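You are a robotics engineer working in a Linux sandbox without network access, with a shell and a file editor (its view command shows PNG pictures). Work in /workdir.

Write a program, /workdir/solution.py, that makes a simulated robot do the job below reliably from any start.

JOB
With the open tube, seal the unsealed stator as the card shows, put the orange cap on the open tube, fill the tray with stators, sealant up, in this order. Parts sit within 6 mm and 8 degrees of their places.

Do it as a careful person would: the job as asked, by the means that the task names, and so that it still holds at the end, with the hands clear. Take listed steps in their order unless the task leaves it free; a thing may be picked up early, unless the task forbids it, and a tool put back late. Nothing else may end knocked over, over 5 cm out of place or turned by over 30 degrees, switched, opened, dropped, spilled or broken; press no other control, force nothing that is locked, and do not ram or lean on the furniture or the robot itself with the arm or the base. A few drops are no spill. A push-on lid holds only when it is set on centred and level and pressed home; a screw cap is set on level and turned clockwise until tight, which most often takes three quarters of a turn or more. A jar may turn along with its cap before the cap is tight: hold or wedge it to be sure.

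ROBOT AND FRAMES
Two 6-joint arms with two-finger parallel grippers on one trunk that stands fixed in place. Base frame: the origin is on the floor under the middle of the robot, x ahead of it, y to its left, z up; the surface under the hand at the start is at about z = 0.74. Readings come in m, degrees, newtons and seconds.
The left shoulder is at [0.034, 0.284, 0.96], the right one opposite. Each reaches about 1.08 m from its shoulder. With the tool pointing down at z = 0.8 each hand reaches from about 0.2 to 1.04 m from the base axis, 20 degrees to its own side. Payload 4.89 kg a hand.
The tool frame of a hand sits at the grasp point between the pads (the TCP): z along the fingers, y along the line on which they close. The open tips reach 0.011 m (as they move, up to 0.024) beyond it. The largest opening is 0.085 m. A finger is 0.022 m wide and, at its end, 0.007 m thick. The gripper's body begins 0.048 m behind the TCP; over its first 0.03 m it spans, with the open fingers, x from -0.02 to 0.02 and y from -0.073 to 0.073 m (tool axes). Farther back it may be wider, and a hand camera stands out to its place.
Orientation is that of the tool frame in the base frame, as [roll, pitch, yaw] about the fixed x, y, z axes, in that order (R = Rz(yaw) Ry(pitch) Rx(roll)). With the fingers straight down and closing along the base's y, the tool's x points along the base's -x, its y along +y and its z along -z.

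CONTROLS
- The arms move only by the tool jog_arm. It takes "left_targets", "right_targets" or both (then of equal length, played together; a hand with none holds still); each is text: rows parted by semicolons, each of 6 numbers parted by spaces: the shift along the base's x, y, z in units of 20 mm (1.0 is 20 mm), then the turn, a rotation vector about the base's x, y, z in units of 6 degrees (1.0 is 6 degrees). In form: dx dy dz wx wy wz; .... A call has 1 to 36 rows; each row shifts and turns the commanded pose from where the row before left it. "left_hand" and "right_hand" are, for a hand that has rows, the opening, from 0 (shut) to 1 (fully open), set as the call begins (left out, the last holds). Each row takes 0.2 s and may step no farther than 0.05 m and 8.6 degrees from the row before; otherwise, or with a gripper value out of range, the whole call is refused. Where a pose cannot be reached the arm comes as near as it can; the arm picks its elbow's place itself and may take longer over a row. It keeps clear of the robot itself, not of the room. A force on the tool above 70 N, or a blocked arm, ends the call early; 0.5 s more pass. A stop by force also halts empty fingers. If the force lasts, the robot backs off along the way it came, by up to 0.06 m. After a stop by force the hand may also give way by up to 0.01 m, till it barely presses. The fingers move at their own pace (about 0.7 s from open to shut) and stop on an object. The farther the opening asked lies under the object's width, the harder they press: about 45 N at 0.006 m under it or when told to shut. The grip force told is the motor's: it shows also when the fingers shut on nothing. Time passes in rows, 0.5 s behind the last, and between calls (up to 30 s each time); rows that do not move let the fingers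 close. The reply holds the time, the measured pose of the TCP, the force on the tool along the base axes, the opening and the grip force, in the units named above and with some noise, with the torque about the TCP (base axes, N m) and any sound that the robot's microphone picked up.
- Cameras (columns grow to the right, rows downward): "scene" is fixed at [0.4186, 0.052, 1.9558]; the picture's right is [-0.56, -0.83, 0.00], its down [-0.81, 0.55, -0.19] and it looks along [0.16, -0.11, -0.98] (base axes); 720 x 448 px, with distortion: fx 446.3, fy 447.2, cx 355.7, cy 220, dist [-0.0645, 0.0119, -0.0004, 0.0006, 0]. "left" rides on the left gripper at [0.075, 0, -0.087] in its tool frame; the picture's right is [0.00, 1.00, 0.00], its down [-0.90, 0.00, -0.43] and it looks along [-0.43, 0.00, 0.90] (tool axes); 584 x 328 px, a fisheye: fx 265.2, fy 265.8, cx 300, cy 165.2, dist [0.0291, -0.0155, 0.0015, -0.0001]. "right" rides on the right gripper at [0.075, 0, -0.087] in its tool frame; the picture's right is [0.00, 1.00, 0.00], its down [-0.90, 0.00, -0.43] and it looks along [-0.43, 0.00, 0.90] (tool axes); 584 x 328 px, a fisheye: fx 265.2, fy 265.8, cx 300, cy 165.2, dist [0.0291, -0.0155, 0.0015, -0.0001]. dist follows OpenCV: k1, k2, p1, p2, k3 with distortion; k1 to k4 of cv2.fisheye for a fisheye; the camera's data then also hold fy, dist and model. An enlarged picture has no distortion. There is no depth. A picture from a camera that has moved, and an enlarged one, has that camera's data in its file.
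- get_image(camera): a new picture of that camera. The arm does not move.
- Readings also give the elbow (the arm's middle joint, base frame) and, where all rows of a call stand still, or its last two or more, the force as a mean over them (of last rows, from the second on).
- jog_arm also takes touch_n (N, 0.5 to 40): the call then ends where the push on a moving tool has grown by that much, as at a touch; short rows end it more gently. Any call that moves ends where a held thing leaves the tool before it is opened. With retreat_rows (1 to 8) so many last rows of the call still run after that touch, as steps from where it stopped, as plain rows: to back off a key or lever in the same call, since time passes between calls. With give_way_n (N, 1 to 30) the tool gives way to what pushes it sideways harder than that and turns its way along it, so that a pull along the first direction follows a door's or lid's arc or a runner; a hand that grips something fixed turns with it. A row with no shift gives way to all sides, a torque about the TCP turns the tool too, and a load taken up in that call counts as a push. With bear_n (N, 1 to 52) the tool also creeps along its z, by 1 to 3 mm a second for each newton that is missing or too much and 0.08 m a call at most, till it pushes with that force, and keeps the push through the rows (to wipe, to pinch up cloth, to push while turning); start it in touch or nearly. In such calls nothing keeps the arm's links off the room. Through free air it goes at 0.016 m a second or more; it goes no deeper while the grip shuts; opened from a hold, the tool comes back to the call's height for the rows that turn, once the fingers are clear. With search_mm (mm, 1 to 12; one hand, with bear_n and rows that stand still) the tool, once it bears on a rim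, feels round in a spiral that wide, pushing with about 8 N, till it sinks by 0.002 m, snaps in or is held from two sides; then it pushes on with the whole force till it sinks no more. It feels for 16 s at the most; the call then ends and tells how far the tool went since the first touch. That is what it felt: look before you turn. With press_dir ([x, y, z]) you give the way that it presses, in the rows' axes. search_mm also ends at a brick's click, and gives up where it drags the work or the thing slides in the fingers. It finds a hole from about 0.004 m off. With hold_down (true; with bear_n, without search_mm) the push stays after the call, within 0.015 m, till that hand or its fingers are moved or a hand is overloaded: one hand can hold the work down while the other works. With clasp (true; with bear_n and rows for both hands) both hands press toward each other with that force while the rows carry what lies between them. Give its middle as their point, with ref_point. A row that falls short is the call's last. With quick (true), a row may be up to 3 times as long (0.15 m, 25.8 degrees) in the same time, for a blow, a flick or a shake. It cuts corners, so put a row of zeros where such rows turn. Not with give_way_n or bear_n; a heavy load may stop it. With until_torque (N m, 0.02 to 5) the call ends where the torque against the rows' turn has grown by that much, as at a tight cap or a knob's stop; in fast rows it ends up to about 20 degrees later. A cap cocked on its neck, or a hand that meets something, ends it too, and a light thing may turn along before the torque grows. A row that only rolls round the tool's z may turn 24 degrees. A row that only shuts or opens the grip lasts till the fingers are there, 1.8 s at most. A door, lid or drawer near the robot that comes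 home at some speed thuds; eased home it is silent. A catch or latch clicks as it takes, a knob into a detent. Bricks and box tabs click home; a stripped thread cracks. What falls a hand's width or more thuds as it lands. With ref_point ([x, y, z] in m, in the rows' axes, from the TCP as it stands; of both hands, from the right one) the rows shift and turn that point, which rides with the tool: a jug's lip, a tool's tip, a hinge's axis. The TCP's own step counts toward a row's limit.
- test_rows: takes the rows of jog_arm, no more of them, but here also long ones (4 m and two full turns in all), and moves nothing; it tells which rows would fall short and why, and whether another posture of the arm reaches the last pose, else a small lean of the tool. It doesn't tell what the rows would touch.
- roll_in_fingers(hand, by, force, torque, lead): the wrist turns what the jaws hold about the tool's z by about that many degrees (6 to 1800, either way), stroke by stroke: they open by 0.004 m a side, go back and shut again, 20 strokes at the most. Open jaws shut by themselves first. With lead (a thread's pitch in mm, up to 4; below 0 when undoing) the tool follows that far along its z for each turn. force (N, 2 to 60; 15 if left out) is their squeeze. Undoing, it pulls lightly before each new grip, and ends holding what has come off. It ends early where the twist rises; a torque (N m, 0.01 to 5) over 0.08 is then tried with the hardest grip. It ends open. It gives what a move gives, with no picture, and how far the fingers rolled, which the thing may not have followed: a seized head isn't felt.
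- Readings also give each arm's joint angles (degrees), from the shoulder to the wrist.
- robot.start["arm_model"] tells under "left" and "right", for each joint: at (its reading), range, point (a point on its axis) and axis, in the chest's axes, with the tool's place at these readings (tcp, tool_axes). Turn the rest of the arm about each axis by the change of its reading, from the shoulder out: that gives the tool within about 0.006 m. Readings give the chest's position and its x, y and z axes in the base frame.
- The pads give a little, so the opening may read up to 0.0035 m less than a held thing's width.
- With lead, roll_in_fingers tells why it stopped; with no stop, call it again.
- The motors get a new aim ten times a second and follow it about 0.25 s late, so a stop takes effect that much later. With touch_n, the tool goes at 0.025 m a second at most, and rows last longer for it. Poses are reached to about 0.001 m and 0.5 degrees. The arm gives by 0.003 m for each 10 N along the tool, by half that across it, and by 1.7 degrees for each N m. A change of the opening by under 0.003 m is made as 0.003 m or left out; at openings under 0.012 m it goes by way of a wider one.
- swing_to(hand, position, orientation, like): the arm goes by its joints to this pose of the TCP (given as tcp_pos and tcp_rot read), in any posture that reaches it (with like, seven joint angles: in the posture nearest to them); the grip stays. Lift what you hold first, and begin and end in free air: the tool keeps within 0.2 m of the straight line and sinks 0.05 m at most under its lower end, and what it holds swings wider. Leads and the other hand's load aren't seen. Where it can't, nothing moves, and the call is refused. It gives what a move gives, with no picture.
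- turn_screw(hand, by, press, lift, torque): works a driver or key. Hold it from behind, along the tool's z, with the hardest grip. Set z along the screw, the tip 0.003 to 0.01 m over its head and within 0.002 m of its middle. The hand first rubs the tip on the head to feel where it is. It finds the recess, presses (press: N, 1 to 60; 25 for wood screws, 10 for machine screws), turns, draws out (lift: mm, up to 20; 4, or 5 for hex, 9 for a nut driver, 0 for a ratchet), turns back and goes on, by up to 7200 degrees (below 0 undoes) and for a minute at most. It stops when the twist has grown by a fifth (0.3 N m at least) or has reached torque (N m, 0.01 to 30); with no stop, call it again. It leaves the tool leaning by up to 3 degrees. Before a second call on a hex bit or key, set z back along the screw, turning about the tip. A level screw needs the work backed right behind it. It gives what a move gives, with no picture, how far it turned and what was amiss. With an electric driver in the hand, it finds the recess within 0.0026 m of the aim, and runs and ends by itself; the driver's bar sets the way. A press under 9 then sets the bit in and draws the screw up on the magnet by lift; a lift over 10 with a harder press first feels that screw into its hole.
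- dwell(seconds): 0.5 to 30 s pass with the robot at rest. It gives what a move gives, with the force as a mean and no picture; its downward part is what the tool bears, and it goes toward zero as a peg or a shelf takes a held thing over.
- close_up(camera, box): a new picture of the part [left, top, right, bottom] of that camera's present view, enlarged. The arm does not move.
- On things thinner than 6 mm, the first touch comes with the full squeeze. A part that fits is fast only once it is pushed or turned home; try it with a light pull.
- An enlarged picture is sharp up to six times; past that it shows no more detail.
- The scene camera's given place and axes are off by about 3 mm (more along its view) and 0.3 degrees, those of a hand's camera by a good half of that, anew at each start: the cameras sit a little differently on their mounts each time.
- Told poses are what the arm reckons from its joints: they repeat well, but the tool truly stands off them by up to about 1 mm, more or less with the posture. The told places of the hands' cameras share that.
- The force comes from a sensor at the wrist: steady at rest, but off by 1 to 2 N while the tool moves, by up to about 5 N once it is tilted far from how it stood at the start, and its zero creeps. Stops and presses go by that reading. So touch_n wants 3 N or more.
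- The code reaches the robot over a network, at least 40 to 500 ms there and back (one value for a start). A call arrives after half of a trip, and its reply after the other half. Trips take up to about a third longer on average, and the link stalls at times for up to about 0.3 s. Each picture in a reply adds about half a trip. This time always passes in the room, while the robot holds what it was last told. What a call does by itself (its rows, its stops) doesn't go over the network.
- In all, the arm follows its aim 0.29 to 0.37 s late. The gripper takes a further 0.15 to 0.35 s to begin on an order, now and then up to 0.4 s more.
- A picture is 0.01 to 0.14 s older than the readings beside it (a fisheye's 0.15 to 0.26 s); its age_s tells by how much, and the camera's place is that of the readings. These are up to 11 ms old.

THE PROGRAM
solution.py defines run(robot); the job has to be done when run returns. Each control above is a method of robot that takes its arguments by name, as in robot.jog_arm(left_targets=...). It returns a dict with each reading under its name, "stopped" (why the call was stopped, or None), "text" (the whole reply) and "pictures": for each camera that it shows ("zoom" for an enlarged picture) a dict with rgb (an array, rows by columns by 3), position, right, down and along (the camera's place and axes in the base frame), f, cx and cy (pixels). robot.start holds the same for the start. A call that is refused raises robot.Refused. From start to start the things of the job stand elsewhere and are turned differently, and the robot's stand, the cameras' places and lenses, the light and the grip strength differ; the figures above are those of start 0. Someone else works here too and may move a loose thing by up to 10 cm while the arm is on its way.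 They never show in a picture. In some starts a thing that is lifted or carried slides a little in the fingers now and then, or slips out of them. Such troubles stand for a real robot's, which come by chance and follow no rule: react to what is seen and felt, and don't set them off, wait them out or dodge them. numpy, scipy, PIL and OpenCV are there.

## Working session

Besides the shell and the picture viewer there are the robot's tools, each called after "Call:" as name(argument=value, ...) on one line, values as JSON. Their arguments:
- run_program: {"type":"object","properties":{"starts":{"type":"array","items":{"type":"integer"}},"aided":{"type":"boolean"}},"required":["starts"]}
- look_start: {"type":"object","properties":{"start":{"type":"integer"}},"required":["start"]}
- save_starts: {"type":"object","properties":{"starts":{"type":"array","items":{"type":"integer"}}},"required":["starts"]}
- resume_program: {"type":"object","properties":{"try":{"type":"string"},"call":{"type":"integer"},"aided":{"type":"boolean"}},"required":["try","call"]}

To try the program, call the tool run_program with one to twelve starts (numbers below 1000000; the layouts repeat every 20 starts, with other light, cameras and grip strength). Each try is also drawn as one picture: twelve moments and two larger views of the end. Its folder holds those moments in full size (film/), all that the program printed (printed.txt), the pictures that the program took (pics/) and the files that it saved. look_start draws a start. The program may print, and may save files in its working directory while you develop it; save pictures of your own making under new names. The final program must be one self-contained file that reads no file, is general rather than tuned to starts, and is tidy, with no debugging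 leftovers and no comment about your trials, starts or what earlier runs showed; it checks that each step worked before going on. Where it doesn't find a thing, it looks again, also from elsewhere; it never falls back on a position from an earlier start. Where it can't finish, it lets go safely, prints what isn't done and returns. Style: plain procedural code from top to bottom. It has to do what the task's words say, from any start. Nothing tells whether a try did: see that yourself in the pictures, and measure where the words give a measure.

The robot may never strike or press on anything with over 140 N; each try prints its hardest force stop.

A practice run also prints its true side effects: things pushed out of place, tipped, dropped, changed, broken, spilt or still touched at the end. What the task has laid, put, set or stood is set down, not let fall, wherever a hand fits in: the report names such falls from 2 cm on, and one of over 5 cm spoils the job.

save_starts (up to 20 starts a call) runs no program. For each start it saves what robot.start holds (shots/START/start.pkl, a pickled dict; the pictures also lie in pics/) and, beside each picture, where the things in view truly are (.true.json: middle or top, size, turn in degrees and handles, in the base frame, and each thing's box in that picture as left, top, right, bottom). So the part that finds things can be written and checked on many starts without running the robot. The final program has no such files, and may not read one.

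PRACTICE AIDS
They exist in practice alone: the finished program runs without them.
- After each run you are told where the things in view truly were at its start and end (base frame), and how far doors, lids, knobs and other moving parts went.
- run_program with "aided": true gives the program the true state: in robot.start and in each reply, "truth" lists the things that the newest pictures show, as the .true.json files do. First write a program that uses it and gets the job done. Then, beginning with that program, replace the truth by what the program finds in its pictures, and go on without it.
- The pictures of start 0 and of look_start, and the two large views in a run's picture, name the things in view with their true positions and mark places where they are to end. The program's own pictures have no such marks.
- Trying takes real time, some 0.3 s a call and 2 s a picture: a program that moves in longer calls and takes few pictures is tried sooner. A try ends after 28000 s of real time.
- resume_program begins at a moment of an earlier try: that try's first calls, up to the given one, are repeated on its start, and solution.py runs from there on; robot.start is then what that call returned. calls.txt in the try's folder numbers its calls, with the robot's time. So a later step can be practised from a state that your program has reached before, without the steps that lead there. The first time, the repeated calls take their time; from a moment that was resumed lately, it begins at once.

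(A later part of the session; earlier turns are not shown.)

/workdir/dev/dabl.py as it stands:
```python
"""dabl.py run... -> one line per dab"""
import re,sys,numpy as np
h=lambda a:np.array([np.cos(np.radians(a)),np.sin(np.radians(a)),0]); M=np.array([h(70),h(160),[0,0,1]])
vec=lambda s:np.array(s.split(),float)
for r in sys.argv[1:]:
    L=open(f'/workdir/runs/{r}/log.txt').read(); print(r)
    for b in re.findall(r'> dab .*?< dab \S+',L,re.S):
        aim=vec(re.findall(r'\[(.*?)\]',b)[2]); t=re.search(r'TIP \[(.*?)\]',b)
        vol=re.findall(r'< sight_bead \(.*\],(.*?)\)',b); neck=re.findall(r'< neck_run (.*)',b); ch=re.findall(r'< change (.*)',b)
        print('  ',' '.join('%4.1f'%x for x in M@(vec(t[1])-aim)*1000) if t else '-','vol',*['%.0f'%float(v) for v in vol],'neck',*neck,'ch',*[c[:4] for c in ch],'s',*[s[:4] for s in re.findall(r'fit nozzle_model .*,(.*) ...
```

```bash
cd /workdir; L=runs/070_start124/log.txt; n=$(grep -n "> next_stator" $L | tail -2 | head -1 | cut -d: -f1); tail -n +$n $L | grep -v "fit tray_model\|< see_tray\|> see_tray" | cut -c1-170 | tail -75
```

```text
 924.6 #544   > next_stator (right,())
 926.1 #545     move r [ 0.725  -0.1732  0.86  ] [-0. -0.] err [-0.1 -0.2  0.2] F[ 0.  -1.  -0.4] w0.0852 g0.0
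 928.6 #546     move r [ 0.6357 -0.1827  1.0693] [ -0. -12.] err [0.  0.4 0.4] F[ 0.5 -0.6  0. ] w0.0848 g0.0
 928.6 #547   < next_stator ([ 0.6631 -0.2467  0.74  ],([ 0.4653 -0.54    0.74  ],[ 0.6323 -0.5476  0.74  ],[ 0.7813 -0.2535  0.74  ]))
 928.6 #547   > inspect (right,[ 0.6631 -0.2467  0.74  ],([ 0.4653 -0.54    0.74  ],[ 0.6323 -0.5476  0.74  ],[ 0.7813 -0.2535  0.74  ]),8)
 928.6 #547    < plan_grasp (0,0,0)
 932.0 #548    move r [ 0.6631 -0.2467  0.871 ] [-0.  0.] err [ 0.2 -0.3 -0.7] F[0.2 0.  0.2] w0.0848 g0.2
 932.0 #549    fit stator_model ([   0.6612   -0.2472    0.74   -135.3367    0.        0.    ],0.4852)
 932.0 #549    fit stator_model ([   0.6613   -0.2472    0.7401 -135.3757    0.1535   -0.3136],0.4853)
 932.0 #549   < inspect ([   0.6612   -0.2472    0.74   -135.3367    0.        0.    ],view)
 932.0 #549   < pocket_of 4
 932.0 #549   < pocket_of 4
 932.0 #549   > next_stator (right,([ 0.6631 -0.2467  0.74  ]))
 935.4 #550     move r [ 0.6352 -0.1824  1.0693] [  0. -12.] err [ 0.3 -0.3 -0.1] F[ 0.3 -0.4 -0.2] w0.0848 g0.0
 935.4 #551   < next_stator ([ 0.6892 -0.2113  0.74  ],([ 0.4655 -0.5401  0.74  ],[ 0.6321 -0.5479  0.74  ],[ 0.7808 -0.2543  0.74  ]))
 935.4 #551   > inspect (right,[ 0.6892 -0.2113  0.74  ],([ 0.4655 -0.5401  0.74  ],[ 0.6321 -0.5479  0.74  ],[ 0.7808 -0.2543  0.74  ]),8)
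 935.4 #551    < plan_grasp (0,0,0)
 938.4 #552    move r [ 0.6892 -0.2113  0.871 ] [0. 0.] err [-0.1  0.2 -0.1] F[-0.1  0.3  0. ] w0.0848 g0.0
 938.4 #553    fit stator_model ([ 0.6867 -0.2017  0.74   95.0898  0.      0.    ],0.2532)
 938.4 #553    fit stator_model ([ 0.6862 -0.2039  0.7419 94.6888 -5.4509 -0.7778],0.2854)
 938.4 #553    fit stator_model ([  0.6863  -0.2042   0.7707  95.5823   3.3041 -17.1874],0.5543)
 938.4 #553    < plan_grasp (10.88,8.502,-9)
 942.0 #554    move r [ 0.6641 -0.2084  0.8996] [11.  9.] err [-0.6 -0.3  0.1] F[ 0.  -0.4 -0.3] w0.0848 g0.1
 942.0 #555    fit stator_model ([ 0.6866 -0.1985  0.74   90.714   0.      0.    ],0.2212)
 942.0 #555    fit stator_model ([ 0.6856 -0.1992  0.7376 91.0628  5.8483  5.363 ],0.2896)
 942.0 #555    fit stator_model ([  0.6845  -0.2032   0.7711  95.548    5.2502 -13.412 ],0.5317)
 942.0 #555   < inspect ([  0.6845  -0.2032   0.7711  95.548    5.2502 -13.412 ],view)
 942.0 #555   < pocket_of None
 942.0 #555   < plan_grasp (21.38,5.403,-9)
 942.0 #555   > take_stator (right,[  0.6845  -0.2032   0.7711  95.548    5.2502 -13.412 ],21.38,5.403)
 945.6 #556    move r [ 0.6764 -0.2064  0.8282] [21.  5.] err [ 0.5 -0.4  0.4] F[-0.2 -0.3 -0.1] w0.0848 g0.0
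 947.9 #557    move r [ 0.6789 -0.2054  0.8004] [21.  5.] err [0.3 0.5 0.1] F[-0.1 -0.1  0. ] w0.0848 g0.1
 949.9 #558    grip r 0.0720 w0.0792 g21.5
 951.2 #559    move r [ 0.6792 -0.2052  0.835 ] [21.  5.] err [-1.   0.1 -0.6] F[-0.4 -0.1 -2.5] w0.0792 g21.1
 951.2 #559   < take_stator True
 951.2 #559   > seat_stator (right,([0.    0.    0.009],[-0.2694  0.9621 -0.0427]),8,-9)
 953.1 #560    move r [ 0.7817 -0.2473  0.8344] [ 0. -9.] err [ 0.5 -0.3 -0.4] F[ 0.2 -0.3 -1.9] w0.0792 g21.4
 953.1 #561    fit stator_model ([ 0.7797 -0.2473  0.8057 74.5008 -0.1393  0.4634],0.5877)
 955.0 #562    move r [ 0.7828 -0.2476  0.8093] [ 0. -9.] err [ 0.2 -0.   0.7] F[ 0.1  0.  -2. ] w0.0792 g22.0
 956.6 #563    NOTE ['stopped in row 5 (right hand): the force on the tool changed by as much as was asked; the commanded pose now l']
 956.6 #563    move r [ 0.7828 -0.2476  0.785 ] [ 0. -9.] err [-0.5 -0.3 10.2] F[ 0.5 -0.2 -1.8] w0.0792 g22.1 FAIL
 958.1 #564     move r [ 0.7823 -0.2479  0.86  ] [ 0. -9.] err [0.3 0.8 0.3] F[ 0.3 -0.6 -2.4] w0.0792 g21.2
 960.8 #565     move r [ 0.6357 -0.1822  1.0693] [  0. -12.] err [ 0.1 -0.6 -0.4] F[ 0.3 -0.7 -2.5] w0.0792 g21.6
 963.3 #567    move r [ 0.783  -0.2462  1.0689] [ 0. -9.] err [0.2 0.5 0. ] F[ 0.3 -0.5 -2.1] w0.0792 g21.2
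 963.3 #568    fit stator_model ([ 0.7807 -0.246   1.0404 74.5001 -1.2024  0.3112],0.5733)
 966.6 #569    move r [ 0.7832 -0.2456  0.8095] [ 0. -9.] err [-0.4 -0.3 -0.1] F[ 0.5 -0.6 -1.8] w0.0792 g21.2
 968.2 #570    NOTE ['stopped in row 5 (right hand): the force on the tool changed by as much as was asked; the commanded pose now l']
 968.2 #570    move r [ 0.7832 -0.2456  0.785 ] [ 0. -9.] err [ 0.1 -0.3  9.9] F[ 0.1 -0.2 -1.4] w0.0792 g21.6 FAIL
 969.8 #571     move r [ 0.7833 -0.2459  0.86  ] [ 0. -9.] err [ 0.  -0.1  0. ] F[ 0.4 -0.5 -2.3] w0.0792 g21.3
 972.5 #572     move r [ 0.6353 -0.1813  1.0693] [  0. -12.] err [-0.7  0.2  0.4] F[ 0.5 -0.3 -2.5] w0.0792 g21.3
 975.0 #574    move r [ 0.7831 -0.2464  1.0697] [ 0. -9.] err [ 0.5 -0.1 -0.5] F[ 0.1 -0.4 -2.1] w0.0792 g21.4
 975.0 #575    fit stator_model ([ 0.7815 -0.2465  1.0403 74.438  -0.8002 -0.3143],0.5743)
 978.3 #576    move r [ 0.7828 -0.2462  0.8099] [ 0. -9.] err [-0.4  0.1 -0.1] F[ 0.4 -0.7 -2. ] w0.0792 g21.5
 979.9 #577    NOTE ['stopped in row 5 (right hand): the force on the tool changed by as much as was asked; the commanded pose now l']
 979.9 #577    move r [ 0.7828 -0.2462  0.785 ] [ 0. -9.] err [ 0.8 -0.   9.4] F[ 0.1 -0.2 -1.3] w0.0792 g21.5 FAIL
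 981.4 #578     move r [ 0.7836 -0.2462  0.86  ] [ 0. -9.] err [-0.5  0.   0.5] F[ 0.1 -0.4 -2.4] w0.0792 g21.9
 984.1 #579     move r [ 0.6356 -0.1815  1.0693] [  0. -12.] err [ 0.  -0.2 -0.1] F[ 0.5 -0.4 -2.4] w0.0792 g21.7
 986.6 #581    move r [ 0.7846 -0.2446  1.0692] [ 1. -9.] err [ 0.5 -0.3 -0.3] F[-0.2 -0.2 -2.3] w0.0792 g21.6
 986.6 #582    fit stator_model ([ 0.7829 -0.2445  1.0403 75.4395 -0.1304 -0.4085],0.5761)
 989.9 #583    move r [ 0.7846 -0.2447  0.8096] [ 1. -9.] err [-0.7  0.3  0.3] F[ 0.4 -0.4 -2.5] w0.0792 g21.4
 991.5 #584    NOTE ['stopped in row 5 (right hand): the force on the tool changed by as much as was asked; the commanded pose now l']
 991.5 #584    move r [ 0.7846 -0.2447  0.785 ] [ 1. -9.] err [0.3 0.  9.2] F[ 0.4 -0.6 -1.9] w0.0792 g21.6 FAIL
 993.0 #585     move r [ 0.7849 -0.2447  0.86  ] [ 1. -9.] err [-0.3 -0.2  0.2] F[ 0.3 -0.5 -2.4] w0.0792 g20.9
 995.8 #586     move r [ 0.6358 -0.1808  1.0693] [  0. -12.] err [-0.2 -0.2 -0.3] F[ 0.5 -0.5 -2.5] w0.0785 g19.7
1008.8 #589 NOTE ['stopped in row 20 (right hand): the force on the tool changed by as much as was asked; the commanded pose now ']
1008.8 #589 move r [ 0.6356 -0.181   0.765 ] [  0. -12.] err [ 0.1  0.2 38.6] F[ 0.7 -0.5 -1.2] w0.0785 g18.5 FAIL
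1010.1 #590 grip r 0.0850 w0.0852 g0.1
1011.6 #591 move r [ 0.6357 -0.1808  0.87  ] [  0. -12.] err [-0.6  0.1 -0.7] F[ 0.3 -0.5 -0.3] w0.0852 g0.0
1015.1 #592 move r [ 0.42   -0.4282  1.08  ] [ 0. -0.] err [0.4 0.6 0.3] F[ 0.5  0.  -0.1] w0.0852 g0.0
1016.4 #593 move l [0.42 0.5  1.08] [0. 0.] err [-0.5 -0.1  0.8] F[-0.2 -0.2  0.1] w0.0833 g0.1
1016.4 #593 mount {'left': array([ 0.0007, -0.0004, -0.0007]), 'right': array([-0.0013,  0.0014,  0.001 ])}
```

```bash
cd /workdir; cat dev/parts/p1.py dev/parts/p3d.py; wc -l dev/parts/*
```

```text
"""Seal the bare stator's eight joints, cap the tube, and fill the tray with twelve stators."""
from types import SimpleNamespace

import cv2
import numpy as np
from scipy.spatial.transform import Rotation

UP = np.array([0.0, 0.0, 1.0])
STILL = "0 0 0 0 0 0"
OPEN = 0.085
BASES = {"left": np.array([0.06, 0.42]), "right": np.array([0.06, -0.42])}
MOUNT = np.array([0.075, 0.0, -0.087])  # a hand's camera in its tool frame
WRIST = 0.242  # from the TCP back to the middle of the wrist
TABLE = 0.74
TRAY = np.array([0.1865, 0.226, 0.027])  # half length, half width and height of its outline
POCKETS = np.array([[x, y, 0.001] for x in (-0.12, 0, 0.12) for y in (-0.165, -0.055, 0.055, 0.165)])
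# The card's red spots: radius (mm), angle from the tape, and the height (mm) at which a bead takes.
JOINTS = [(22.6, 160.0, 22.3), (22.6, 204.8, 22.3), (20.6, -33.9, 24.2), (20.6, 38.8, 24.2),
          (20.6, 60.8, 24.2), (21.8, 140.5, 21.9), (21.8, 228.0, 21.9), (21.8, 183.3, 21.9)]
BEAD = 27  # cubic millimetres that cover a joint
FLOW = 7.5  # cubic millimetres that a short squeeze gives for each newton past the tube's firmness

NECK, WAIST = 0.034, 0.0785  # from the tube's tip to where it may be held
DABBING = (70, -56)  # the bearing of the tube's tail and the elevation of its nozzle
LANDING = np.array([-0.0001, 0.0012, 0.0])  # from the hanging bead's middle to where the sealant then lands

world = SimpleNamespace()


# Geometry

def heading(angle):
    return np.array([np.cos(np.radians(angle)), np.sin(np.radians(angle)), 0.0])


def bearing(vector):
    return np.degrees(np.arctan2(vector[1], vector[0]))


def wrap(angle, around=0.0):
    return around + (angle - around + 180) % 360 - 180


def apart(one, other):
    """Distance as seen from above."""
    return np.linalg.norm(np.asarray(one)[..., :2] - np.asarray(other)[..., :2], axis=-1)


def at_height(place, height):
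    return np.r_[place[:2], height]


def attitude(yaw, tilt):
    """Tool axes: fingers down and leaning toward the bearing yaw by tilt, with the camera behind them."""
    return Rotation.from_euler("ZY", [yaw, 180 - tilt], degrees=True).as_matrix()


# Arms

def reading(hand, name):
    return np.array(world.readings[f"{hand}_{name}"], float)


def tool(hand):
    axes = Rotation.from_euler("xyz", reading(hand, "tcp_rot"), degrees=True).as_matrix()
    return reading(hand, "tcp_pos"), axes


def stance(hand):
    """Yaw and tilt of the tool; the yaw counts whole turns of the wrist."""
    axes, joints = tool(hand)[1], reading(hand, "joint angles")
    twist = joints[6] - joints[0] if hand == "left" else joints[0] - joints[6]
    yaw = wrap(bearing(axes[:, 1]) - 90, twist)
    return yaw, np.degrees(np.arctan2(axes[:, 2] @ heading(yaw), -axes[2, 2]))


def holds(hand):
    return reading(hand, "gripper_force") > 2.5 and reading(hand, "width") > 0.005


def jog(hand, rows, opening=None, **guards):
    """Play the rows; tell whether they ran to their end."""
    if opening is not None:
        guards[f"{hand}_hand"] = float(np.clip(opening / OPEN, 0, 1))
    world.readings = world.robot.jog_arm(**{f"{hand}_targets": ";".join(rows)}, **guards)
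    return not world.readings["stopped"]


def row(shift, turn=(0.0, 0.0, 0.0)):
    return " ".join(f"{value:.5f}" for value in np.r_[np.divide(shift, 0.02), np.degrees(turn) / 6])


def wall_margin(hand, place, yaw, tilt):
    """How much nearer to the wall on the right the forearm and the camera might come."""
    axes = attitude(yaw, tilt)
    wrist = place - WRIST * axes[:, 2]
    way = bearing(wrist[:2] - BASES[hand]) - np.degrees(np.arcsin(min(0.134 / apart(wrist, BASES[hand]), 1)))
    forearm = wrist + 0.19 * heading(way - 90) - 0.1 * heading(way)
    return min(forearm[1], (place + axes @ MOUNT)[1] - 0.02) - world.wall - 0.025


def move(hand, place, yaw=None, tilt=None, opening=None, step=0.035, **guards):
    """Take the TCP to a place, straight unless the wall is near, and let it settle; tell whether it got there."""
    start, axes = tool(hand)
    first = np.array(stance(hand))
    last = np.array([first[0] if yaw is None else yaw, first[1] if tilt is None else tilt])
    count = int(max(np.linalg.norm(place - start) / step, np.linalg.norm(last - first) / 7)) + 1
    places, stances = np.linspace(start, place, count + 1), np.linspace(first, last, count + 1)
    margins = np.array([wall_margin(hand, point, *angles) for point, angles in zip(places, stances)])
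    places[:, 1] += np.maximum(min(0, margins[0], margins[-1]) - margins, 0)
    rows = []
    for shift, angles in zip(np.diff(places, axis=0), stances[1:]):
        following = attitude(*angles)
        rows.append(row(shift, Rotation.from_matrix(following @ axes.T).as_rotvec()))
        axes = following
    rows += [STILL] * 2
    ran = all(jog(hand, rows[i:i + 36], opening, **guards) for i in range(0, len(rows), 36))
    return ran and np.linalg.norm(tool(hand)[0] - place) < 0.005


def lower(hand, place, force=4):
    """Go the last bit slowly, stopping at a touch."""
    return move(hand, place, step=0.005, touch_n=force)


def rise(hand, height):
    tcp = tool(hand)[0]
    return tcp[2] > height or move(hand, at_height(tcp, height))


def grip(hand, opening):
    """Set the opening; tell whether something is held."""
    jog(hand, [STILL], opening)
    return holds(hand)


def pause(seconds):
    world.readings = world.robot.dwell(seconds=seconds)


def park(hand):
    rise(hand, TABLE + 0.13)
    move(hand, np.array([0.42, 0.5 if hand == "left" else world.wall + 0.27, TABLE + 0.34]), 0, 0, OPEN)


# Pictures

def project(view, points):
    """Pixels at which a picture shows points of the base frame."""
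    x, y, z = np.moveaxis((points - view["position"]) @ view["axes"], -1, 0)
    radius = np.hypot(x, y) + 1e-12
    if view.get("model") == "fisheye":
        angle = np.arctan2(radius, z)
        scale = angle * np.polyval([*view["dist"][::-1], 1], angle ** 2) / radius
    else:
        scale = 1 / np.maximum(z, 1e-6)
    return np.stack([view["f"] * x * scale + view["cx"], view.get("fy", view["f"]) * y * scale + view["cy"]], -1)


# Filling the tray

def pocket_of(pose):
    """The pocket in which a stator is seated, or None."""
    gaps = apart(placed(world.tray, POCKETS), pose)
    return int(np.argmin(gaps)) if gaps.min() < 0.01 and pose[2] < TABLE + 0.005 and lean(pose) < 5 else None


def check_pocket(hand, pocket):
    """Look at a pocket from where the hand is, and note whether a stator is seated in it."""
    target = placed(world.tray, POCKETS)[pocket]
    pose, score = sight_stator(photo(hand, target + 0.02 * UP, 0.06), target, 0.01)
    world.seated.discard(pocket)
    if score > 0.35 and pocket_of(pose) == pocket:
        world.seated.add(pocket)


def next_pocket(hand):
    """The free pocket that this hand reaches best as against the other."""
    other = "left" if hand == "right" else "right"
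    pockets = placed(world.tray, POCKETS)
    costs = apart(pockets, BASES[hand]) ** 8 - apart(pockets, BASES[other]) ** 8
    return min(set(range(len(POCKETS))) - world.seated, key=lambda pocket: costs[pocket])


def next_stator(hand, duds):
    """A stator for this hand that is not yet seated, strays on the tray first; and the places of those around it."""
    side = 1 if hand == "left" else -1
    for shift in (None, (-0.15, 0.35), (0.1, 0.35), (-0.2, 0)):
        view = see_tray(hand) if shift is None else look_down(hand, world.tray[:2] + np.multiply(shift, [1, side]))
        filled = placed(world.tray, POCKETS)[list(world.seated)]
        found = [(place, score) for place, score in spot_stators(view) if np.all(apart(filled, place) > 0.025)]
        sure = [place for place, score in found if score > 0.48]
        strays = [place for place, _ in found if on_tray(place, -0.01)]
        loose = [place for place in sure if side * (place[1] - world.tray[1] - 0.1) > 0]
        loose.sort(key=lambda place: apart(place, world.tray))
        for place in strays + loose:
            if apart(place, BASES[hand]) < 1 and all(apart(place, dud) > 0.02 for dud in duds):
                return place, [other for other in sure if apart(other, place) > 0.05]
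    return None, []


def take_stator(hand, pose, yaw, tilt):
    """Grip a stator by its rim and lift it clear of the tray; tell whether it is held."""
    along = attitude(yaw, tilt)[:, 2]
    tcp = hub(pose) - 0.009 * along
    if move(hand, tcp - 0.028 * along, yaw, tilt):
        lower(hand, tcp, 5)
        if np.linalg.norm(tool(hand)[0] - tcp) < 0.008:
            grip(hand, 0.072)
            if holds(hand) and reading(hand, "width") > 0.076:
                return rise(hand, max(TABLE + 0.077, tcp[2] + 0.025 + lean(pose) / 1500)) and holds(hand)
    return False


def seat_stator(hand, pose, pocket, tilt):
    """Carry the held stator, whose pose is given in the tool frame, to a pocket and set it down there."""
    centre, across = pose
    for _ in range(4):
        _, yaw, lowest = pocket_stance(hand, pocket, tilt)
        axes, target = attitude(yaw, tilt), placed(world.tray, POCKETS)[pocket]
        if not move(hand, at_height(target - axes @ centre, max(tool(hand)[0][2], TABLE + 0.077)), yaw, tilt):
            return
        tcp, axes = tool(hand)
        guess = np.r_[tcp + axes @ centre - 0.021 * UP, bearing(axes @ across), 0, 0]
        view = photo(hand, hub(guess), 0.06)
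        found, score = fit([view], stator_model, scatter(guess, [0.008, 0.008, 0.005, 15, 15, 15], 5000),
                           [0.001, 0.001, 0.002, 3, 3, 3], 0.002, 0.0003, 600)
        found = found if score > 0.42 else guess
        centre = (hub(found) - tcp) @ axes
        if lean(found) > 8:
            tilt += np.degrees(np.arcsin(frame(found)[:, 2] @ heading(yaw)))
            continue
        shift = target - found[:3]
        move(hand, at_height(tcp + shift, tcp[2] + shift[2] + 0.04))
        lower(hand, at_height(tcp + shift, max(lowest, tcp[2] + shift[2] + 0.002)))
        if not holds(hand):
            return
        if (tool(hand)[0] + axes @ centre)[2] - 0.021 < target[2] + 0.017:
            grip(hand, 0.083)
            rise(hand, TABLE + 0.13)
            check_pocket(hand, pocket)
            return
        see_tray(hand)
    raise RuntimeError("a stator would not go into its pocket")


def fill_with(hand):
    """Seat every stator that this hand can find."""
    duds = []
    for _ in range(20):
        place, others = next_stator(hand, duds) if len(world.seated) < len(POCKETS) else (None, [])
        if place is None:
            break
        pocket = next_pocket(hand)
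        pose, _ = inspect(hand, place, others, pocket)
        if pose is None:
            duds.append(place)
        elif pocket_of(pose) is not None:
            duds.append(place)
            world.seated.add(pocket_of(pose))
        else:
            yaw, tilt, level = plan_grasp(hand, pose, others, pocket)
            if take_stator(hand, pose, yaw, tilt):
                axes = attitude(yaw, tilt)
                seat_stator(hand, (0.009 * UP, frame(pose)[:, 0] @ axes), pocket, level)
            if pocket not in world.seated:
                near = apart(placed(world.tray, POCKETS), tool(hand)[0]) < 0.1
                world.seated -= set(np.flatnonzero(near))
                grip(hand, OPEN)
    park(hand)


def fill_tray():
    for _ in range(3):
        for hand in BASES:
            fill_with(hand)
        for hand, side in zip(BASES, (1, -1)):
            see_tray(hand)
            for pocket in np.flatnonzero(side * POCKETS[:, 1] > 0):
                check_pocket(hand, pocket)
            park(hand)
        if len(world.seated) == len(POCKETS):
            return
    raise RuntimeError(f"only {len(world.seated)} stators are seated")


# The job

def let_go():
    """Set down whatever a hand still holds, and take both hands away."""
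    for hand in ("right", "left"):
        if holds(hand):
            lower(hand, at_height(tool(hand)[0], TABLE + 0.025), 3)
            grip(hand, OPEN)
        park(hand)


def run(robot):
    steps = [("sealing the stator", seal_stator), ("capping the tube", cap_tube), ("filling the tray", fill_tray)]
    try:
        get_bearings(robot)
        while steps:
            steps[0][1]()
            steps.pop(0)
    except (RuntimeError, robot.Refused) as trouble:
        print(f"Not done: {', '.join(name for name, _ in steps)} ({trouble}).")
        let_go()
  157 dev/parts/p1.py
  131 dev/parts/p2a.py
   77 dev/parts/p2b.py
  139 dev/parts/p2c.py
  140 dev/parts/p3a.py
  271 dev/parts/p3b.py
  139 dev/parts/p3c.py
  150 dev/parts/p3d.py
 1204 total
```

```bash
cd /workdir; cat runs/070_start124/printed.txt | tail -30; grep -n "" runs/070_start124/log.txt | wc -l; python3 dev/dabl.py 070_start124 070_start125 070_start126 070_start127 070_start128 070_start129 070_start130 070_start131
```

```text
Not done: filling the tray (a stator would not go into its pocket).
1130
070_start124
   - vol 31 32 4 neck 38.6 38.5 38.3 ch 0.69 s 0.64 0.67 True
   - vol 28 29 3 neck 38.7 38.4 38.5 ch 0.69 s 0.60 0.67 True
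   - vol 31 30 3 neck 38.8 38.9 38.5 ch 0.85 s 0.62 0.67 True
   - vol 33 34 3 neck 38.8 38.7 38.6 ch 0.92 s 0.62 0.67 True
   - vol 29 30 4 neck 38.6 38.5 38.2 ch 0.73 s 0.62 0.68 True
   - vol 28 31 3 neck 38.7 38.6 38.4 ch 0.61 s 0.61 0.68 True
   - vol 28 29 neck 38.5 41.8 ch s 0.58 False
   - vol 28 28 3 neck 38.6 38.5 38 ch 0.54 s 0.63 0.68 True
   - vol 34 32 4 neck 38.8 39.2 38.9 ch 0.81 s 0.59 0.67 True
070_start125
   - vol 38 40 4 neck 38.2 38.3 37.9 ch 0.62 s 0.68 0.68 True
   - vol 34 35 3 neck 38.2 38.5 38.2 ch 0.85 s 0.68 0.68 True
   - vol 58 61 3 neck 38.6 38.8 38.3 ch 0.92 s 0.68 0.68 True
   - vol 80 88 4 neck 38.8 39.1 39.3 ch 0.92 s 0.68 0.68 True
   - vol 32 33 4 neck 38.2 38.3 38.3 ch 0.18 s 0.68 0.68 True
   - vol 28 29 3 neck 38.2 38.5 38.3 ch 0.92 s 0.68 0.68 True
   - vol 66 66 10 neck 38.1 37.8 37.7 ch 0.66 s 0.62 0.68 True
   - vol 35 37 3 neck 38.1 38 38.1 ch 0.90 s 0.68 0.68 True
070_start126
   - vol 37 41 3 neck 38.4 37.9 38.1 ch 0.61 s 0.67 0.67 True
   - vol 31 30 3 neck 38.2 37.9 37.8 ch 0.86 s 0.66 0.67 True
   - vol 51 55 4 neck 38.3 38.6 38.2 ch 0.84 s 0.66 0.67 True
   - vol 34 36 3 neck 38.1 37.7 38 ch 0.89 s 0.67 0.67 True
   - vol 38 36 3 neck 38.2 38.7 38.2 ch 0.69 s 0.67 0.67 True
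   - vol 59 61 3 neck 38.6 38.4 38.6 ch 0.91 s 0.66 0.67 True
   - vol 27 26 3 neck 38 37.9 38 ch 0.61 s 0.66 0.67 True
   - vol 40 41 3 neck 38.1 38 37.6 ch 0.92 s 0.65 0.67 True
070_start127
   - vol 30 33 4 neck 38.3 37.9 38.1 ch 0.65 s 0.67 0.68 True
   - vol 39 42 16 neck 38.7 38.9 38.7 ch 0.67 s 0.67 0.68 True
   - vol 53 52 3 neck 39 38.7 39 ch 0.92 s 0.68 0.68 True
   - vol 36 40 neck 38.6 37.7 ch s 0.68 False
   - vol 37 39 4 neck 38.7 38.3 38.3 ch 0.93 s 0.68 0.68 True
   - vol 39 38 4 neck 38.6 38.1 38.4 ch 0.84 s 0.68 0.68 True
   - vol 30 33 3 neck 38.8 38.9 38.7 ch 0.58 s 0.67 0.68 True
   - vol 31 30 4 neck 38.7 38.2 38 ch 0.70 s 0.67 0.68 True
   - vol 70 67 14 neck 39.4 40 39.5 ch 0.80 s 0.67 0.68 True
070_start128
   - vol 35 38 3 neck 38.3 38.4 38.4 ch 0.75 s 0.67 0.67 True
   - vol 31 29 3 neck 38.2 38.4 37.9 ch 0.80 s 0.67 0.67 True
   - vol 67 73 3 neck 39 39.2 39 ch 0.86 s 0.65 0.66 True
   - vol 34 37 3 neck 38.3 38.5 38.3 ch 0.90 s 0.66 0.66 True
   - vol 41 45 4 neck 38.6 38.3 38.4 ch 0.67 s 0.66 0.67 True
   - vol 26 25 4 neck 38.4 38.1 38.1 ch 0.60 s 0.66 0.66 True
   - vol 51 55 4 neck 38.8 38.9 38.6 ch 0.73 s 0.64 0.66 True
   - vol 34 36 4 neck 38.5 38.3 38.5 ch 0.74 s 0.66 0.66 True
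070_start129
   - vol 35 36 4 neck 38.6 38.5 38.8 ch 0.80 s 0.56 0.67 True
   - vol 26 30 3 neck 38.4 38 38.2 ch 0.86 s 0.60 0.67 True
   - vol 39 41 3 neck 39 39.3 38.7 ch 0.92 s 0.54 0.67 True
   - vol 38 39 4 neck 38.8 38.7 38.7 ch 0.94 s 0.60 0.67 True
   - vol 30 32 4 neck 38.6 38.7 37.9 ch 0.84 s 0.58 0.67 True
   - vol 29 30 3 neck 38.6 38.8 38.7 ch 0.69 s 0.55 0.67 True
   - vol 34 33 4 neck 38.3 38.7 38.2 ch 0.78 s 0.56 0.67 True
   - vol 48 50 4 neck 38.9 39.1 38.8 ch 0.90 s 0.61 0.67 True
070_start130
   - vol 31 32 10 neck 38.7 38.7 38.4 ch 0.70 s 0.69 0.69 True
   - vol 40 36 3 neck 38.8 38.8 38.3 ch 0.76 s 0.68 0.69 True
   - vol 31 35 11 neck 38.9 38.9 38.8 ch 0.93 s 0.68 0.69 True
   - vol 35 32 4 neck 38.8 38.7 39.1 ch 0.96 s 0.69 0.69 True
   - vol 28 32 3 neck 39.2 39.4 39.5 ch 0.88 s 0.68 0.69 True
   - vol 39 44 4 neck 39 39.2 39.2 ch 0.70 s 0.68 0.69 True
   - vol 35 37 neck 39.1 41 ch s 0.68 False
   - vol 37 37 5 neck 39 39.2 38.8 ch 0.62 s 0.68 0.69 True
   - vol 38 40 6 neck 38.9 39.4 39.3 ch 0.76 s 0.68 0.69 True
070_start131
   - vol 31 31 neck 38.8 40.6 ch s 0.65 False
   - vol 28 26 3 neck 38.6 38.5 38.6 ch 0.73 s 0.68 0.69 True
   - vol 36 40 4 neck 38.6 38.2 38.2 ch 0.72 s 0.68 0.69 True
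   - vol 38 38 4 neck 38.7 38.9 38.7 ch 0.85 s 0.68 0.69 True
   - vol 29 27 4 neck 38.7 38.4 38.5 ch 0.96 s 0.68 0.70 True
   - vol 31 31 3 neck 38.7 38.5 38.7 ch 0.85 s 0.68 0.69 True
   - vol 58 59 11 neck 39.2 39.4 39.6 ch 0.78 s 0.68 0.69 True
   - vol 29 25 5 neck 38.6 38.9 38.5 ch 0.73 s 0.68 0.69 True
   - vol 27 28 4 neck 38.6 38.6 38.6 ch 0.40 s 0.67 0.69 True
```

```bash
cd /workdir; cat dev/parts/p2a.py dev/parts/p2b.py dev/parts/p2c.py
```

```text
def develop(picture):
    """A picture with its camera's axes and its three channels, all free of the exposure."""
    red, green, blue = np.moveaxis(picture["rgb"].astype(np.float32) + 8, -1, 0)
    return dict(picture, position=np.array(picture["position"], float),
                axes=np.column_stack([picture["right"], picture["down"], picture["along"]]),
                light=np.log(red + green + blue), yellow=np.log((red + green) / 2 / blue), orange=np.log(red / green))


def photo(hand, place=None, radius=None):
    """A picture from a hand's camera, whole or enlarged around a place."""
    tcp, axes = tool(hand)
    if place is None:
        picture = world.robot.get_image(camera=hand)["pictures"][hand]
    else:
        lens, local = world.lens[hand], (place - tcp) @ axes
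        half = np.clip(lens["f"] * radius / np.linalg.norm(local - MOUNT), 24, 150)
        middle = np.clip(project(lens, local), half, np.subtract(lens["light"].shape[::-1], half))
        box = [int(edge) for edge in np.r_[middle - half, middle + half]]
        picture = world.robot.close_up(camera=hand, box=box)["pictures"]["zoom"]
    view = develop(picture)
    view["position"] += axes @ world.mount_error[hand]
    return view


def look_down(hand, spot, tilt=-25):
    """A wide view from high over a spot, or from as near to that as the arm reaches."""
    sideways = (-0.1, 0.55) if hand == "left" else (world.wall + 0.25, 0.05)
    eye = np.array([np.clip(spot[0], 0.42, 0.75), np.clip(spot[1], *sideways), TABLE + 0.43])
    tcp = eye - attitude(0, tilt) @ MOUNT
    stretch = (tcp - WRIST * attitude(0, tilt)[:, 2])[:2] - BASES[hand]
    tcp[:2] -= stretch * max(0, 1 - 0.8 / np.linalg.norm(stretch))
    rise(hand, TABLE + 0.12)
    move(hand, tcp, 0, tilt)
    return photo(hand)


def outlooks(hand, spot):
    """Wide views of a spot, each from somewhere else."""
    for shift in ((0.05, 0), (0.2, 0.08), (-0.05, -0.15), (-0.05, 0.18), (0.25, -0.18), (0.3, 0.25)):
        yield look_down(hand, spot[:2] + shift)


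def sample(view, channel, points, blur=0.0):
    """A channel's values at points of the base frame, smoothed over blur; NaN outside the picture."""
    image = view[channel]
    sigma = blur * view["f"] / np.linalg.norm(points.reshape(-1, 3)[0] - view["position"])
    if sigma > 0.4:
        image = cv2.GaussianBlur(image, (0, 0), sigma)
    pixels = project(view, points).astype(np.float32).reshape(-1, points.shape[-2], 2)
    return cv2.remap(image, pixels, None, cv2.INTER_LINEAR, borderValue=np.nan).reshape(points.shape[:-1])


def polar(radius, angle, height):
    """Points in metres, from radii and heights in millimetres and angles in degrees."""
    radius, angle, height = np.broadcast_arrays(radius, np.radians(angle), height)
    return np.stack([radius * np.cos(angle), radius * np.sin(angle), height], -1).reshape(-1, 3) / 1000


def unit(vectors):
    return vectors / np.linalg.norm(vectors, axis=-1, keepdims=True)


def frame(poses, eye=None):
    """Axes of a thing. A pose is x, y, z, then the yaw and the lean about the base's x and y.

    A round thing's pose ends with its axis instead: that is its z, and its x faces the eye.
    """
    if eye is not None:
        along = unit(poses[..., 3:])
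        sideways = unit(np.cross(along, eye - poses[..., :3]))
        return np.stack([np.cross(sideways, along), sideways, along], -1)
    lean = Rotation.from_rotvec(np.radians(poses[..., [4, 5, 5]] * [1, 1, 0]))
    return (lean * Rotation.from_rotvec(np.radians(poses[..., 3:4]) * UP)).as_matrix()


def placed(poses, points, eye=None):
    return poses[..., None, :3] + points @ np.swapaxes(frame(poses, eye), -1, -2)


def likeness(views, model, poses, scale):
    """How well the pictures show a model at each pose, from -1 to 1.

    A model lists pairs of points, the first higher than the second in a channel by about some contrast.
    """
    total = weights = 0.0
    for channel, high, low, contrast, weight in model(1000 * scale):
        for view in views:
            points = placed(poses, np.vstack([high, low]), view["position"] if model in ROUND else None)
            values = sample(view, channel, points, scale / 2)
            steps = np.nan_to_num(values[..., :len(high)] - values[..., len(high):]) / contrast
            total = total + weight * np.mean(steps / (1 + np.abs(steps)), -1)
            weights += weight
    return total / weights


def scatter(centre, reach, count):
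    """Poses strewn evenly around one."""
    return centre + np.multiply(reach, np.random.default_rng(0).uniform(-1, 1, (count, len(centre))))


def fit(views, model, seeds, spread, scale, finest, count=300):
    """Breed the best poses, in ever smaller steps and ever finer detail; give the best and its likeness."""
    dice = np.random.default_rng(0)
    poses, spread = np.atleast_2d(seeds), np.array(spread, float)
    for _ in range(16):
        poses = poses[np.argsort(-likeness(views, model, poses, scale))[:count // 15]]
        parents, aunts, uncles = poses[dice.integers(len(poses), size=(3, count))]
        poses = np.vstack([poses, parents + 0.5 * (aunts - uncles) * dice.integers(2, size=(count, 1))
                           + spread * dice.normal(size=parents.shape) * dice.random((count, 1))])
        if model in ROUND:
            poses[:, 3:] = unit(poses[:, 3:])
        spread, scale = spread * 0.8, max(finest, scale * 0.8)
    scores = likeness(views, model, poses, finest)
    return poses[np.argmax(scores)], scores.max()


def plan(centre, reach, cells):
    """A level square of points."""
    steps = np.linspace(-reach, reach, cells)
    return centre + np.stack(np.meshgrid(steps, steps, 0, indexing="ij"), -1)[:, :, 0]


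def patches(view, centre, reach, level):
    """Points and area of each patch on a level square that is yellower than the bench by that much."""
    grid = plan(centre, reach, 500)
    mask = np.nan_to_num(sample(view, "yellow", grid), nan=-9) > np.median(view["yellow"]) + level
    count, labels = cv2.connectedComponents(mask.astype(np.uint8))
    points, labels = grid[mask], labels[mask]
    return [(points[labels == label], np.sum(labels == label) * (reach / 250) ** 2) for label in range(1, count)]


# What the things look like; gap is the fineness of detail in millimetres

def blot_model(gap):
    """A stator from afar: a dark disc with a yellow tape."""
    around, tape = np.arange(0, 360, 10), np.linspace(-14, 14, 5)
    return [("light", polar(45 + gap, around, 13), polar(33, around, 20), 0.5, min(1.5, gap / 2)),
            ("yellow", polar(33, tape, 25 - tape ** 2 / 50), polar(33, tape + 180, 25), 0.5, 1)]


def on_poles(along, across, height):
    """Points on each of the seven poles without tape."""
    along, across = np.broadcast_arrays(along, across)
    angles = np.degrees(np.arctan2(across, along)) + np.arange(45, 360, 45)[:, None]
    return polar(np.hypot(along, across), angles, height)


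def stator_model(gap):
    """A stator from near: also the hub's bright ring, the poles' shoes, and their pale squares with a dot in each."""
    twice, (x, y) = np.arange(0, 720, 15), np.array([[1, 0, -1, 0], [0, 1, 0, -1]])
    beside = 14.9 + np.where(twice < 360, -1, 1) * (0.8 + 1.4 * gap)
    pairs = [("light", polar(14.9 + gap / 4, twice, 21), polar(beside, twice, 21), 0.5, 1),
             ("light", on_poles(37, [-14, 14], 20), on_poles(37, [-8, 8], 20), 0.5, 1),
             ("light", on_poles(40.7 + gap, [-5, 0, 5], 25), on_poles(38, [-5, 0, 5], 25), 0.5, 1),
             ("light", on_poles(31.3 + 1.8 * x, 1.8 * y, 23.6), on_poles(31.3, np.zeros(4), 23.6), 0.3, 1.5),
             ("light", on_poles(31.3 + 2 * x, 2 * y, 23.6), on_poles(31.3 + 3.5 * x, 3.5 * y, 23.6), 0.3, 1.5)]
    return blot_model(gap) + pairs[:5 if gap < 1.5 else 3]


def tray_model(gap):
    """The clear tray is yellower than the bench, most so along its rim."""
    runs = np.linspace(-0.95, 0.95, 25)
    rim = np.array([point for side in (-1, 1) for run in runs for point in ([side, run, 1], [run, side, 1])])
    outward = np.trunc(rim) * [1, 1, 0] * (1 + gap) / 1000
    return [("yellow", rim * TRAY - outward, rim * TRAY + outward, 0.05, 1)]


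def flanks(radii, heights, offset):
    return polar(np.maximum(np.tile(radii, 2) + offset, 0), np.repeat([90, -90], len(radii)), np.tile(heights, 2))


def nozzle_model(gap):
    """The tube's dark cone, from the drop at its tip to the white neck."""
    run, front = np.linspace(4, 34, 16), np.linspace(-45, 45, 5)
    radii = 1.08 + 0.1125 * run
    return [("light", flanks(radii, run, 0.2 + gap), flanks(radii, run, -0.2 - gap), 0.5, 2),
            ("light", polar(5.2 + gap, front, 38.2 + gap), polar(5, front, 37.9 - gap), 0.5, 1)]


def stripes(runs):
    return np.array([[3, across, run] for run in runs for across in (-11, -7, 7, 11)]) / 1000


def body_edges(runs, offset):
    return flanks(np.interp(runs, [55, 138], [13, 19.3]), runs, offset)


def tube_model(gap):
    """Also the black band between the pale label and the pale tail, and the outline of all three."""
    band, pale, wide = np.r_[116:133:5], np.r_[58:105:9, 142:168:8], gap + 0.5
    return nozzle_model(gap) + [
        ("light", stripes([111 - wide, 136.5 + wide]), stripes([111 + wide, 136.5 - wide]), 0.3, 2),
        ("light", stripes([58, 62, 106, 143, 153, 163]), stripes(np.r_[116:132:3]), 0.3, 2),
        ("light", body_edges(band, wide), body_edges(band, -wide), 0.3, 1.5),
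        ("light", body_edges(pale, -wide), body_edges(pale, wide), 0.1, 3)]


def cap_model(gap):
    """The orange cap, from its mouth up."""
    run, front = np.r_[np.linspace(1.5, 7, 6), np.linspace(12, 38, 8)], np.linspace(-60, 60, 7)
    radii = np.where(run < 9, 7, np.interp(run, [9, 40], [5.75, 3.5]))
    return [("yellow", flanks(radii, run, -0.2 - gap), flanks(radii, run, 0.2 + gap), 0.5, 2),
            ("yellow", polar(7, front, 0.2 + gap), polar(7, front, -0.2 - gap), 0.5, 1)]


ROUND = (nozzle_model, tube_model, cap_model)


# Finding things in pictures

def fit_stator(view, guess, reach, rise=0.0, lean=0.0):
    """The pose of the stator near a guess, and its likeness."""
    seeds = scatter(np.r_[guess[:3], 0, 0, 0], [reach, reach, rise, 180, lean, lean], 20000 if lean else 4000)
    spread = np.array([0.003, 0.003, min(rise, 0.005), 15, min(lean, 8), min(lean, 8)])
    pose, _ = fit([view], stator_model, seeds, spread, 0.003, 0.0003, 600)
    return fit([view], stator_model, pose, spread / 4, 0.0005, 0.0003)


def flat_fit(view, pose):
    """The pose of a stator that lies flat very near a known pose, and its likeness."""
    seeds = scatter(np.r_[at_height(pose, TABLE), pose[3], 0, 0], [0.004, 0.004, 0, 6, 0, 0], 1500)
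    return fit([view], stator_model, seeds, [0.001, 0.001, 0, 2, 0, 0], 0.0008, 0.0003)


def free_fit(view, pose):
    """A stator's pose refined in all six of its freedoms, and its likeness."""
    return fit([view], stator_model, pose, [0.001, 0.001, 0.003, 2, 3, 3], 0.001, 0.0003)


def sight_stator(view, guess, reach):
    """The pose and likeness of a stator near a guess: flat on the bench, unless it clearly is raised or leans."""
    flat = fit_stator(view, at_height(guess, TABLE), reach)
    best = free_fit(view, flat[0])
    for height, steepest in ((0.034, 20), (0.018, 40), (0.025, 60)):
        if best[1] < 0.47:
            raised = fit_stator(view, at_height(guess, TABLE + height), 0.035, 0.012, steepest)
            best = raised if raised[1] > best[1] else best
    return flat if flat[1] > best[1] - 0.05 else best


def hub(pose):
    return placed(pose, 0.021 * UP[None])[0]


def lean(pose):
    return np.hypot(pose[4], pose[5])


def bare_joints(view, pose):
    """How many of a stator's joints still shine."""
    around = plan(np.zeros(3), 0.001, 5).reshape(-1, 3)
    radii, angles, _ = np.transpose(JOINTS)
    joints = sample(view, "light", placed(pose, polar(radii, angles, 22.5))[:, None] + around)
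    plastic = sample(view, "light", placed(pose, polar(23, [85, 95, 245, 255], 21))[:, None] + around)
    return np.sum(np.median(joints, 1) > np.median(plastic) + 0.7)


def change(before, after, joint):
    """The share of a joint's near surroundings that looks different in the second picture."""
    rings = joint + polar(np.r_[0.5:3.6:0.5, 10:17][:, None], np.arange(0, 360, 10), 0)
    near, far = np.split(sample(after, "light", rings, 0.0003) - sample(before, "light", rings, 0.0003), 2)
    return np.mean(np.abs(near - np.nanmedian(far)) > 0.12)


def fit_tray(view, guess):
    seeds = scatter(np.r_[guess[:2], TABLE, 0, 0, 0], [0.16, 0.16, 0, 30, 0, 0], 10000)
    return fit([view], tray_model, seeds, [0.01, 0.01, 0, 3, 0, 0], 0.015, 0.0015)


def yellow_spots(view, level):
    found = patches(view, at_height(view["position"], TABLE + 0.02), 0.45, level)
    return [points.mean(0) for points, area in found if 30e-6 < area < 1200e-6]


def spot_stators(view):
    """Places in a wide view where a tape may belong to a stator, each with its likeness."""
    found = []
    for tape in yellow_spots(view, 0.7):
        seeds = [np.r_[at_height(tape - 0.033 * heading(yaw), TABLE), yaw, 0, 0] for yaw in range(0, 360, 10)]
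        pose, score = fit([view], blot_model, seeds, [0.004, 0.004, 0, 8, 0, 0], 0.005, 0.004, 60)
        found.append((pose[:3], score))
    return found


def lying(tip, yaw, lift=0.0):
    """The pose of a tube on the bench with its tail toward yaw."""
    return np.r_[at_height(tip, TABLE + 0.0193 + lift), heading(yaw) - 0.105 * UP]


def spot_tubes(view, guess):
    """The pose and likeness of what is most like a lying tube in each square around a guess, the best first."""
    found = []
    for centre in plan(guess[:3] + WAIST * guess[3:], 0.16, 5).reshape(-1, 3):
        seeds = [lying(middle[:3] - 0.1 * heading(middle[3]), middle[3], middle[2])
                 for middle in scatter(np.r_[centre[:2], 0.01, 0], [0.045, 0.045, 0.01, 180], 20000)]
        found.append(fit([view], tube_model, seeds, [0.003, 0.003, 0.003, 0.02, 0.02, 0], 0.005, 0.002))
    return sorted(found, key=lambda sighting: -sighting[1])


def fit_tube(views, guess):
    """The pose and likeness of the tube near a guess, even if it rests on something."""
    seeds = scatter(guess, [0.02, 0.02, 0.02, 0.12, 0.12, 0.25], 20000)
    pose, _ = fit(views, tube_model, seeds, [0.003, 0.003, 0.005, 0.03, 0.03, 0.06], 0.004, 0.001, 600)
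    return fit(views, tube_model, pose, [0.001, 0.001, 0.003, 0.01, 0.01, 0.04], 0.001, 0.0005)


def spot_caps(view, guess, reach):
    """The points of each orange patch that has a cap's size, the nearest to the guess first."""
    found = [points for points, area in patches(view, at_height(guess, TABLE + 0.01), reach, 0.4)
             if 50e-6 < area < 900e-6
             and 0.25 < np.percentile(sample(view, "orange", points[:, None]), 85) - np.median(view["orange"]) < 0.6]
    return sorted(found, key=lambda points: apart(points.mean(0), guess))


def spot_wall(view):
    """The y at which the bench ends at the wall on the right, and how clearly the colour changes there."""
    below = view["position"] + 0.25 * view["axes"][:, 2]
    grid = plan(at_height(below - [0, 0.35, 0], TABLE), 0.3, 301)[75:-75]
    steps = 0.0
    for channel in ("yellow", "orange"):
        values = sample(view, channel, grid, 0.002)
        steps = steps + np.abs(np.median(np.nan_to_num(values[:, 6:] - values[:, :-6]), 0))
    return grid[0, 3 + np.argmax(steps), 1], steps.max()


def sight_bead(view, pose):
    """The middle and the volume (cubic millimetres) of the round bead at a nozzle's tip, as far off as that tip."""
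    axes = frame(np.r_[pose[:3], pose[:3] - view["position"]], pose[:3] + pose[3:])
    arc = polar(1, np.linspace(65, 295, 24), 0) @ axes.T
    best, reach = np.array([0, 0, 2.15]), np.array([3, 1.5, 1.35])
    for _ in range(3):
        beads = scatter(best, reach, 20000)
        middles = pose[:3] + beads[:, :2] @ axes[:, :2].T / 1000
        outer, inner = (sample(view, "light", middles[:, None] + (beads[:, 2, None, None] + gap) * arc, 0.00005)
                        for gap in (0.25, -0.25))
        index = np.argmax(np.mean(np.minimum(np.nan_to_num(outer - inner), 0.9), 1))
        best, reach = beads[index], reach / 4
    return middles[index], 4.19 * best[2] ** 3


def neck_run(view, pose):
    """How many millimetres from a nozzle's tip the picture shows its dark cone to meet the white neck."""
    runs = np.arange(28, 46, 0.1)
    profile = sample(view, "light", placed(pose, polar(5, 0, runs), view["position"]), 0.0003)
    return runs[np.argmax(np.nan_to_num(np.diff(profile)))]
```

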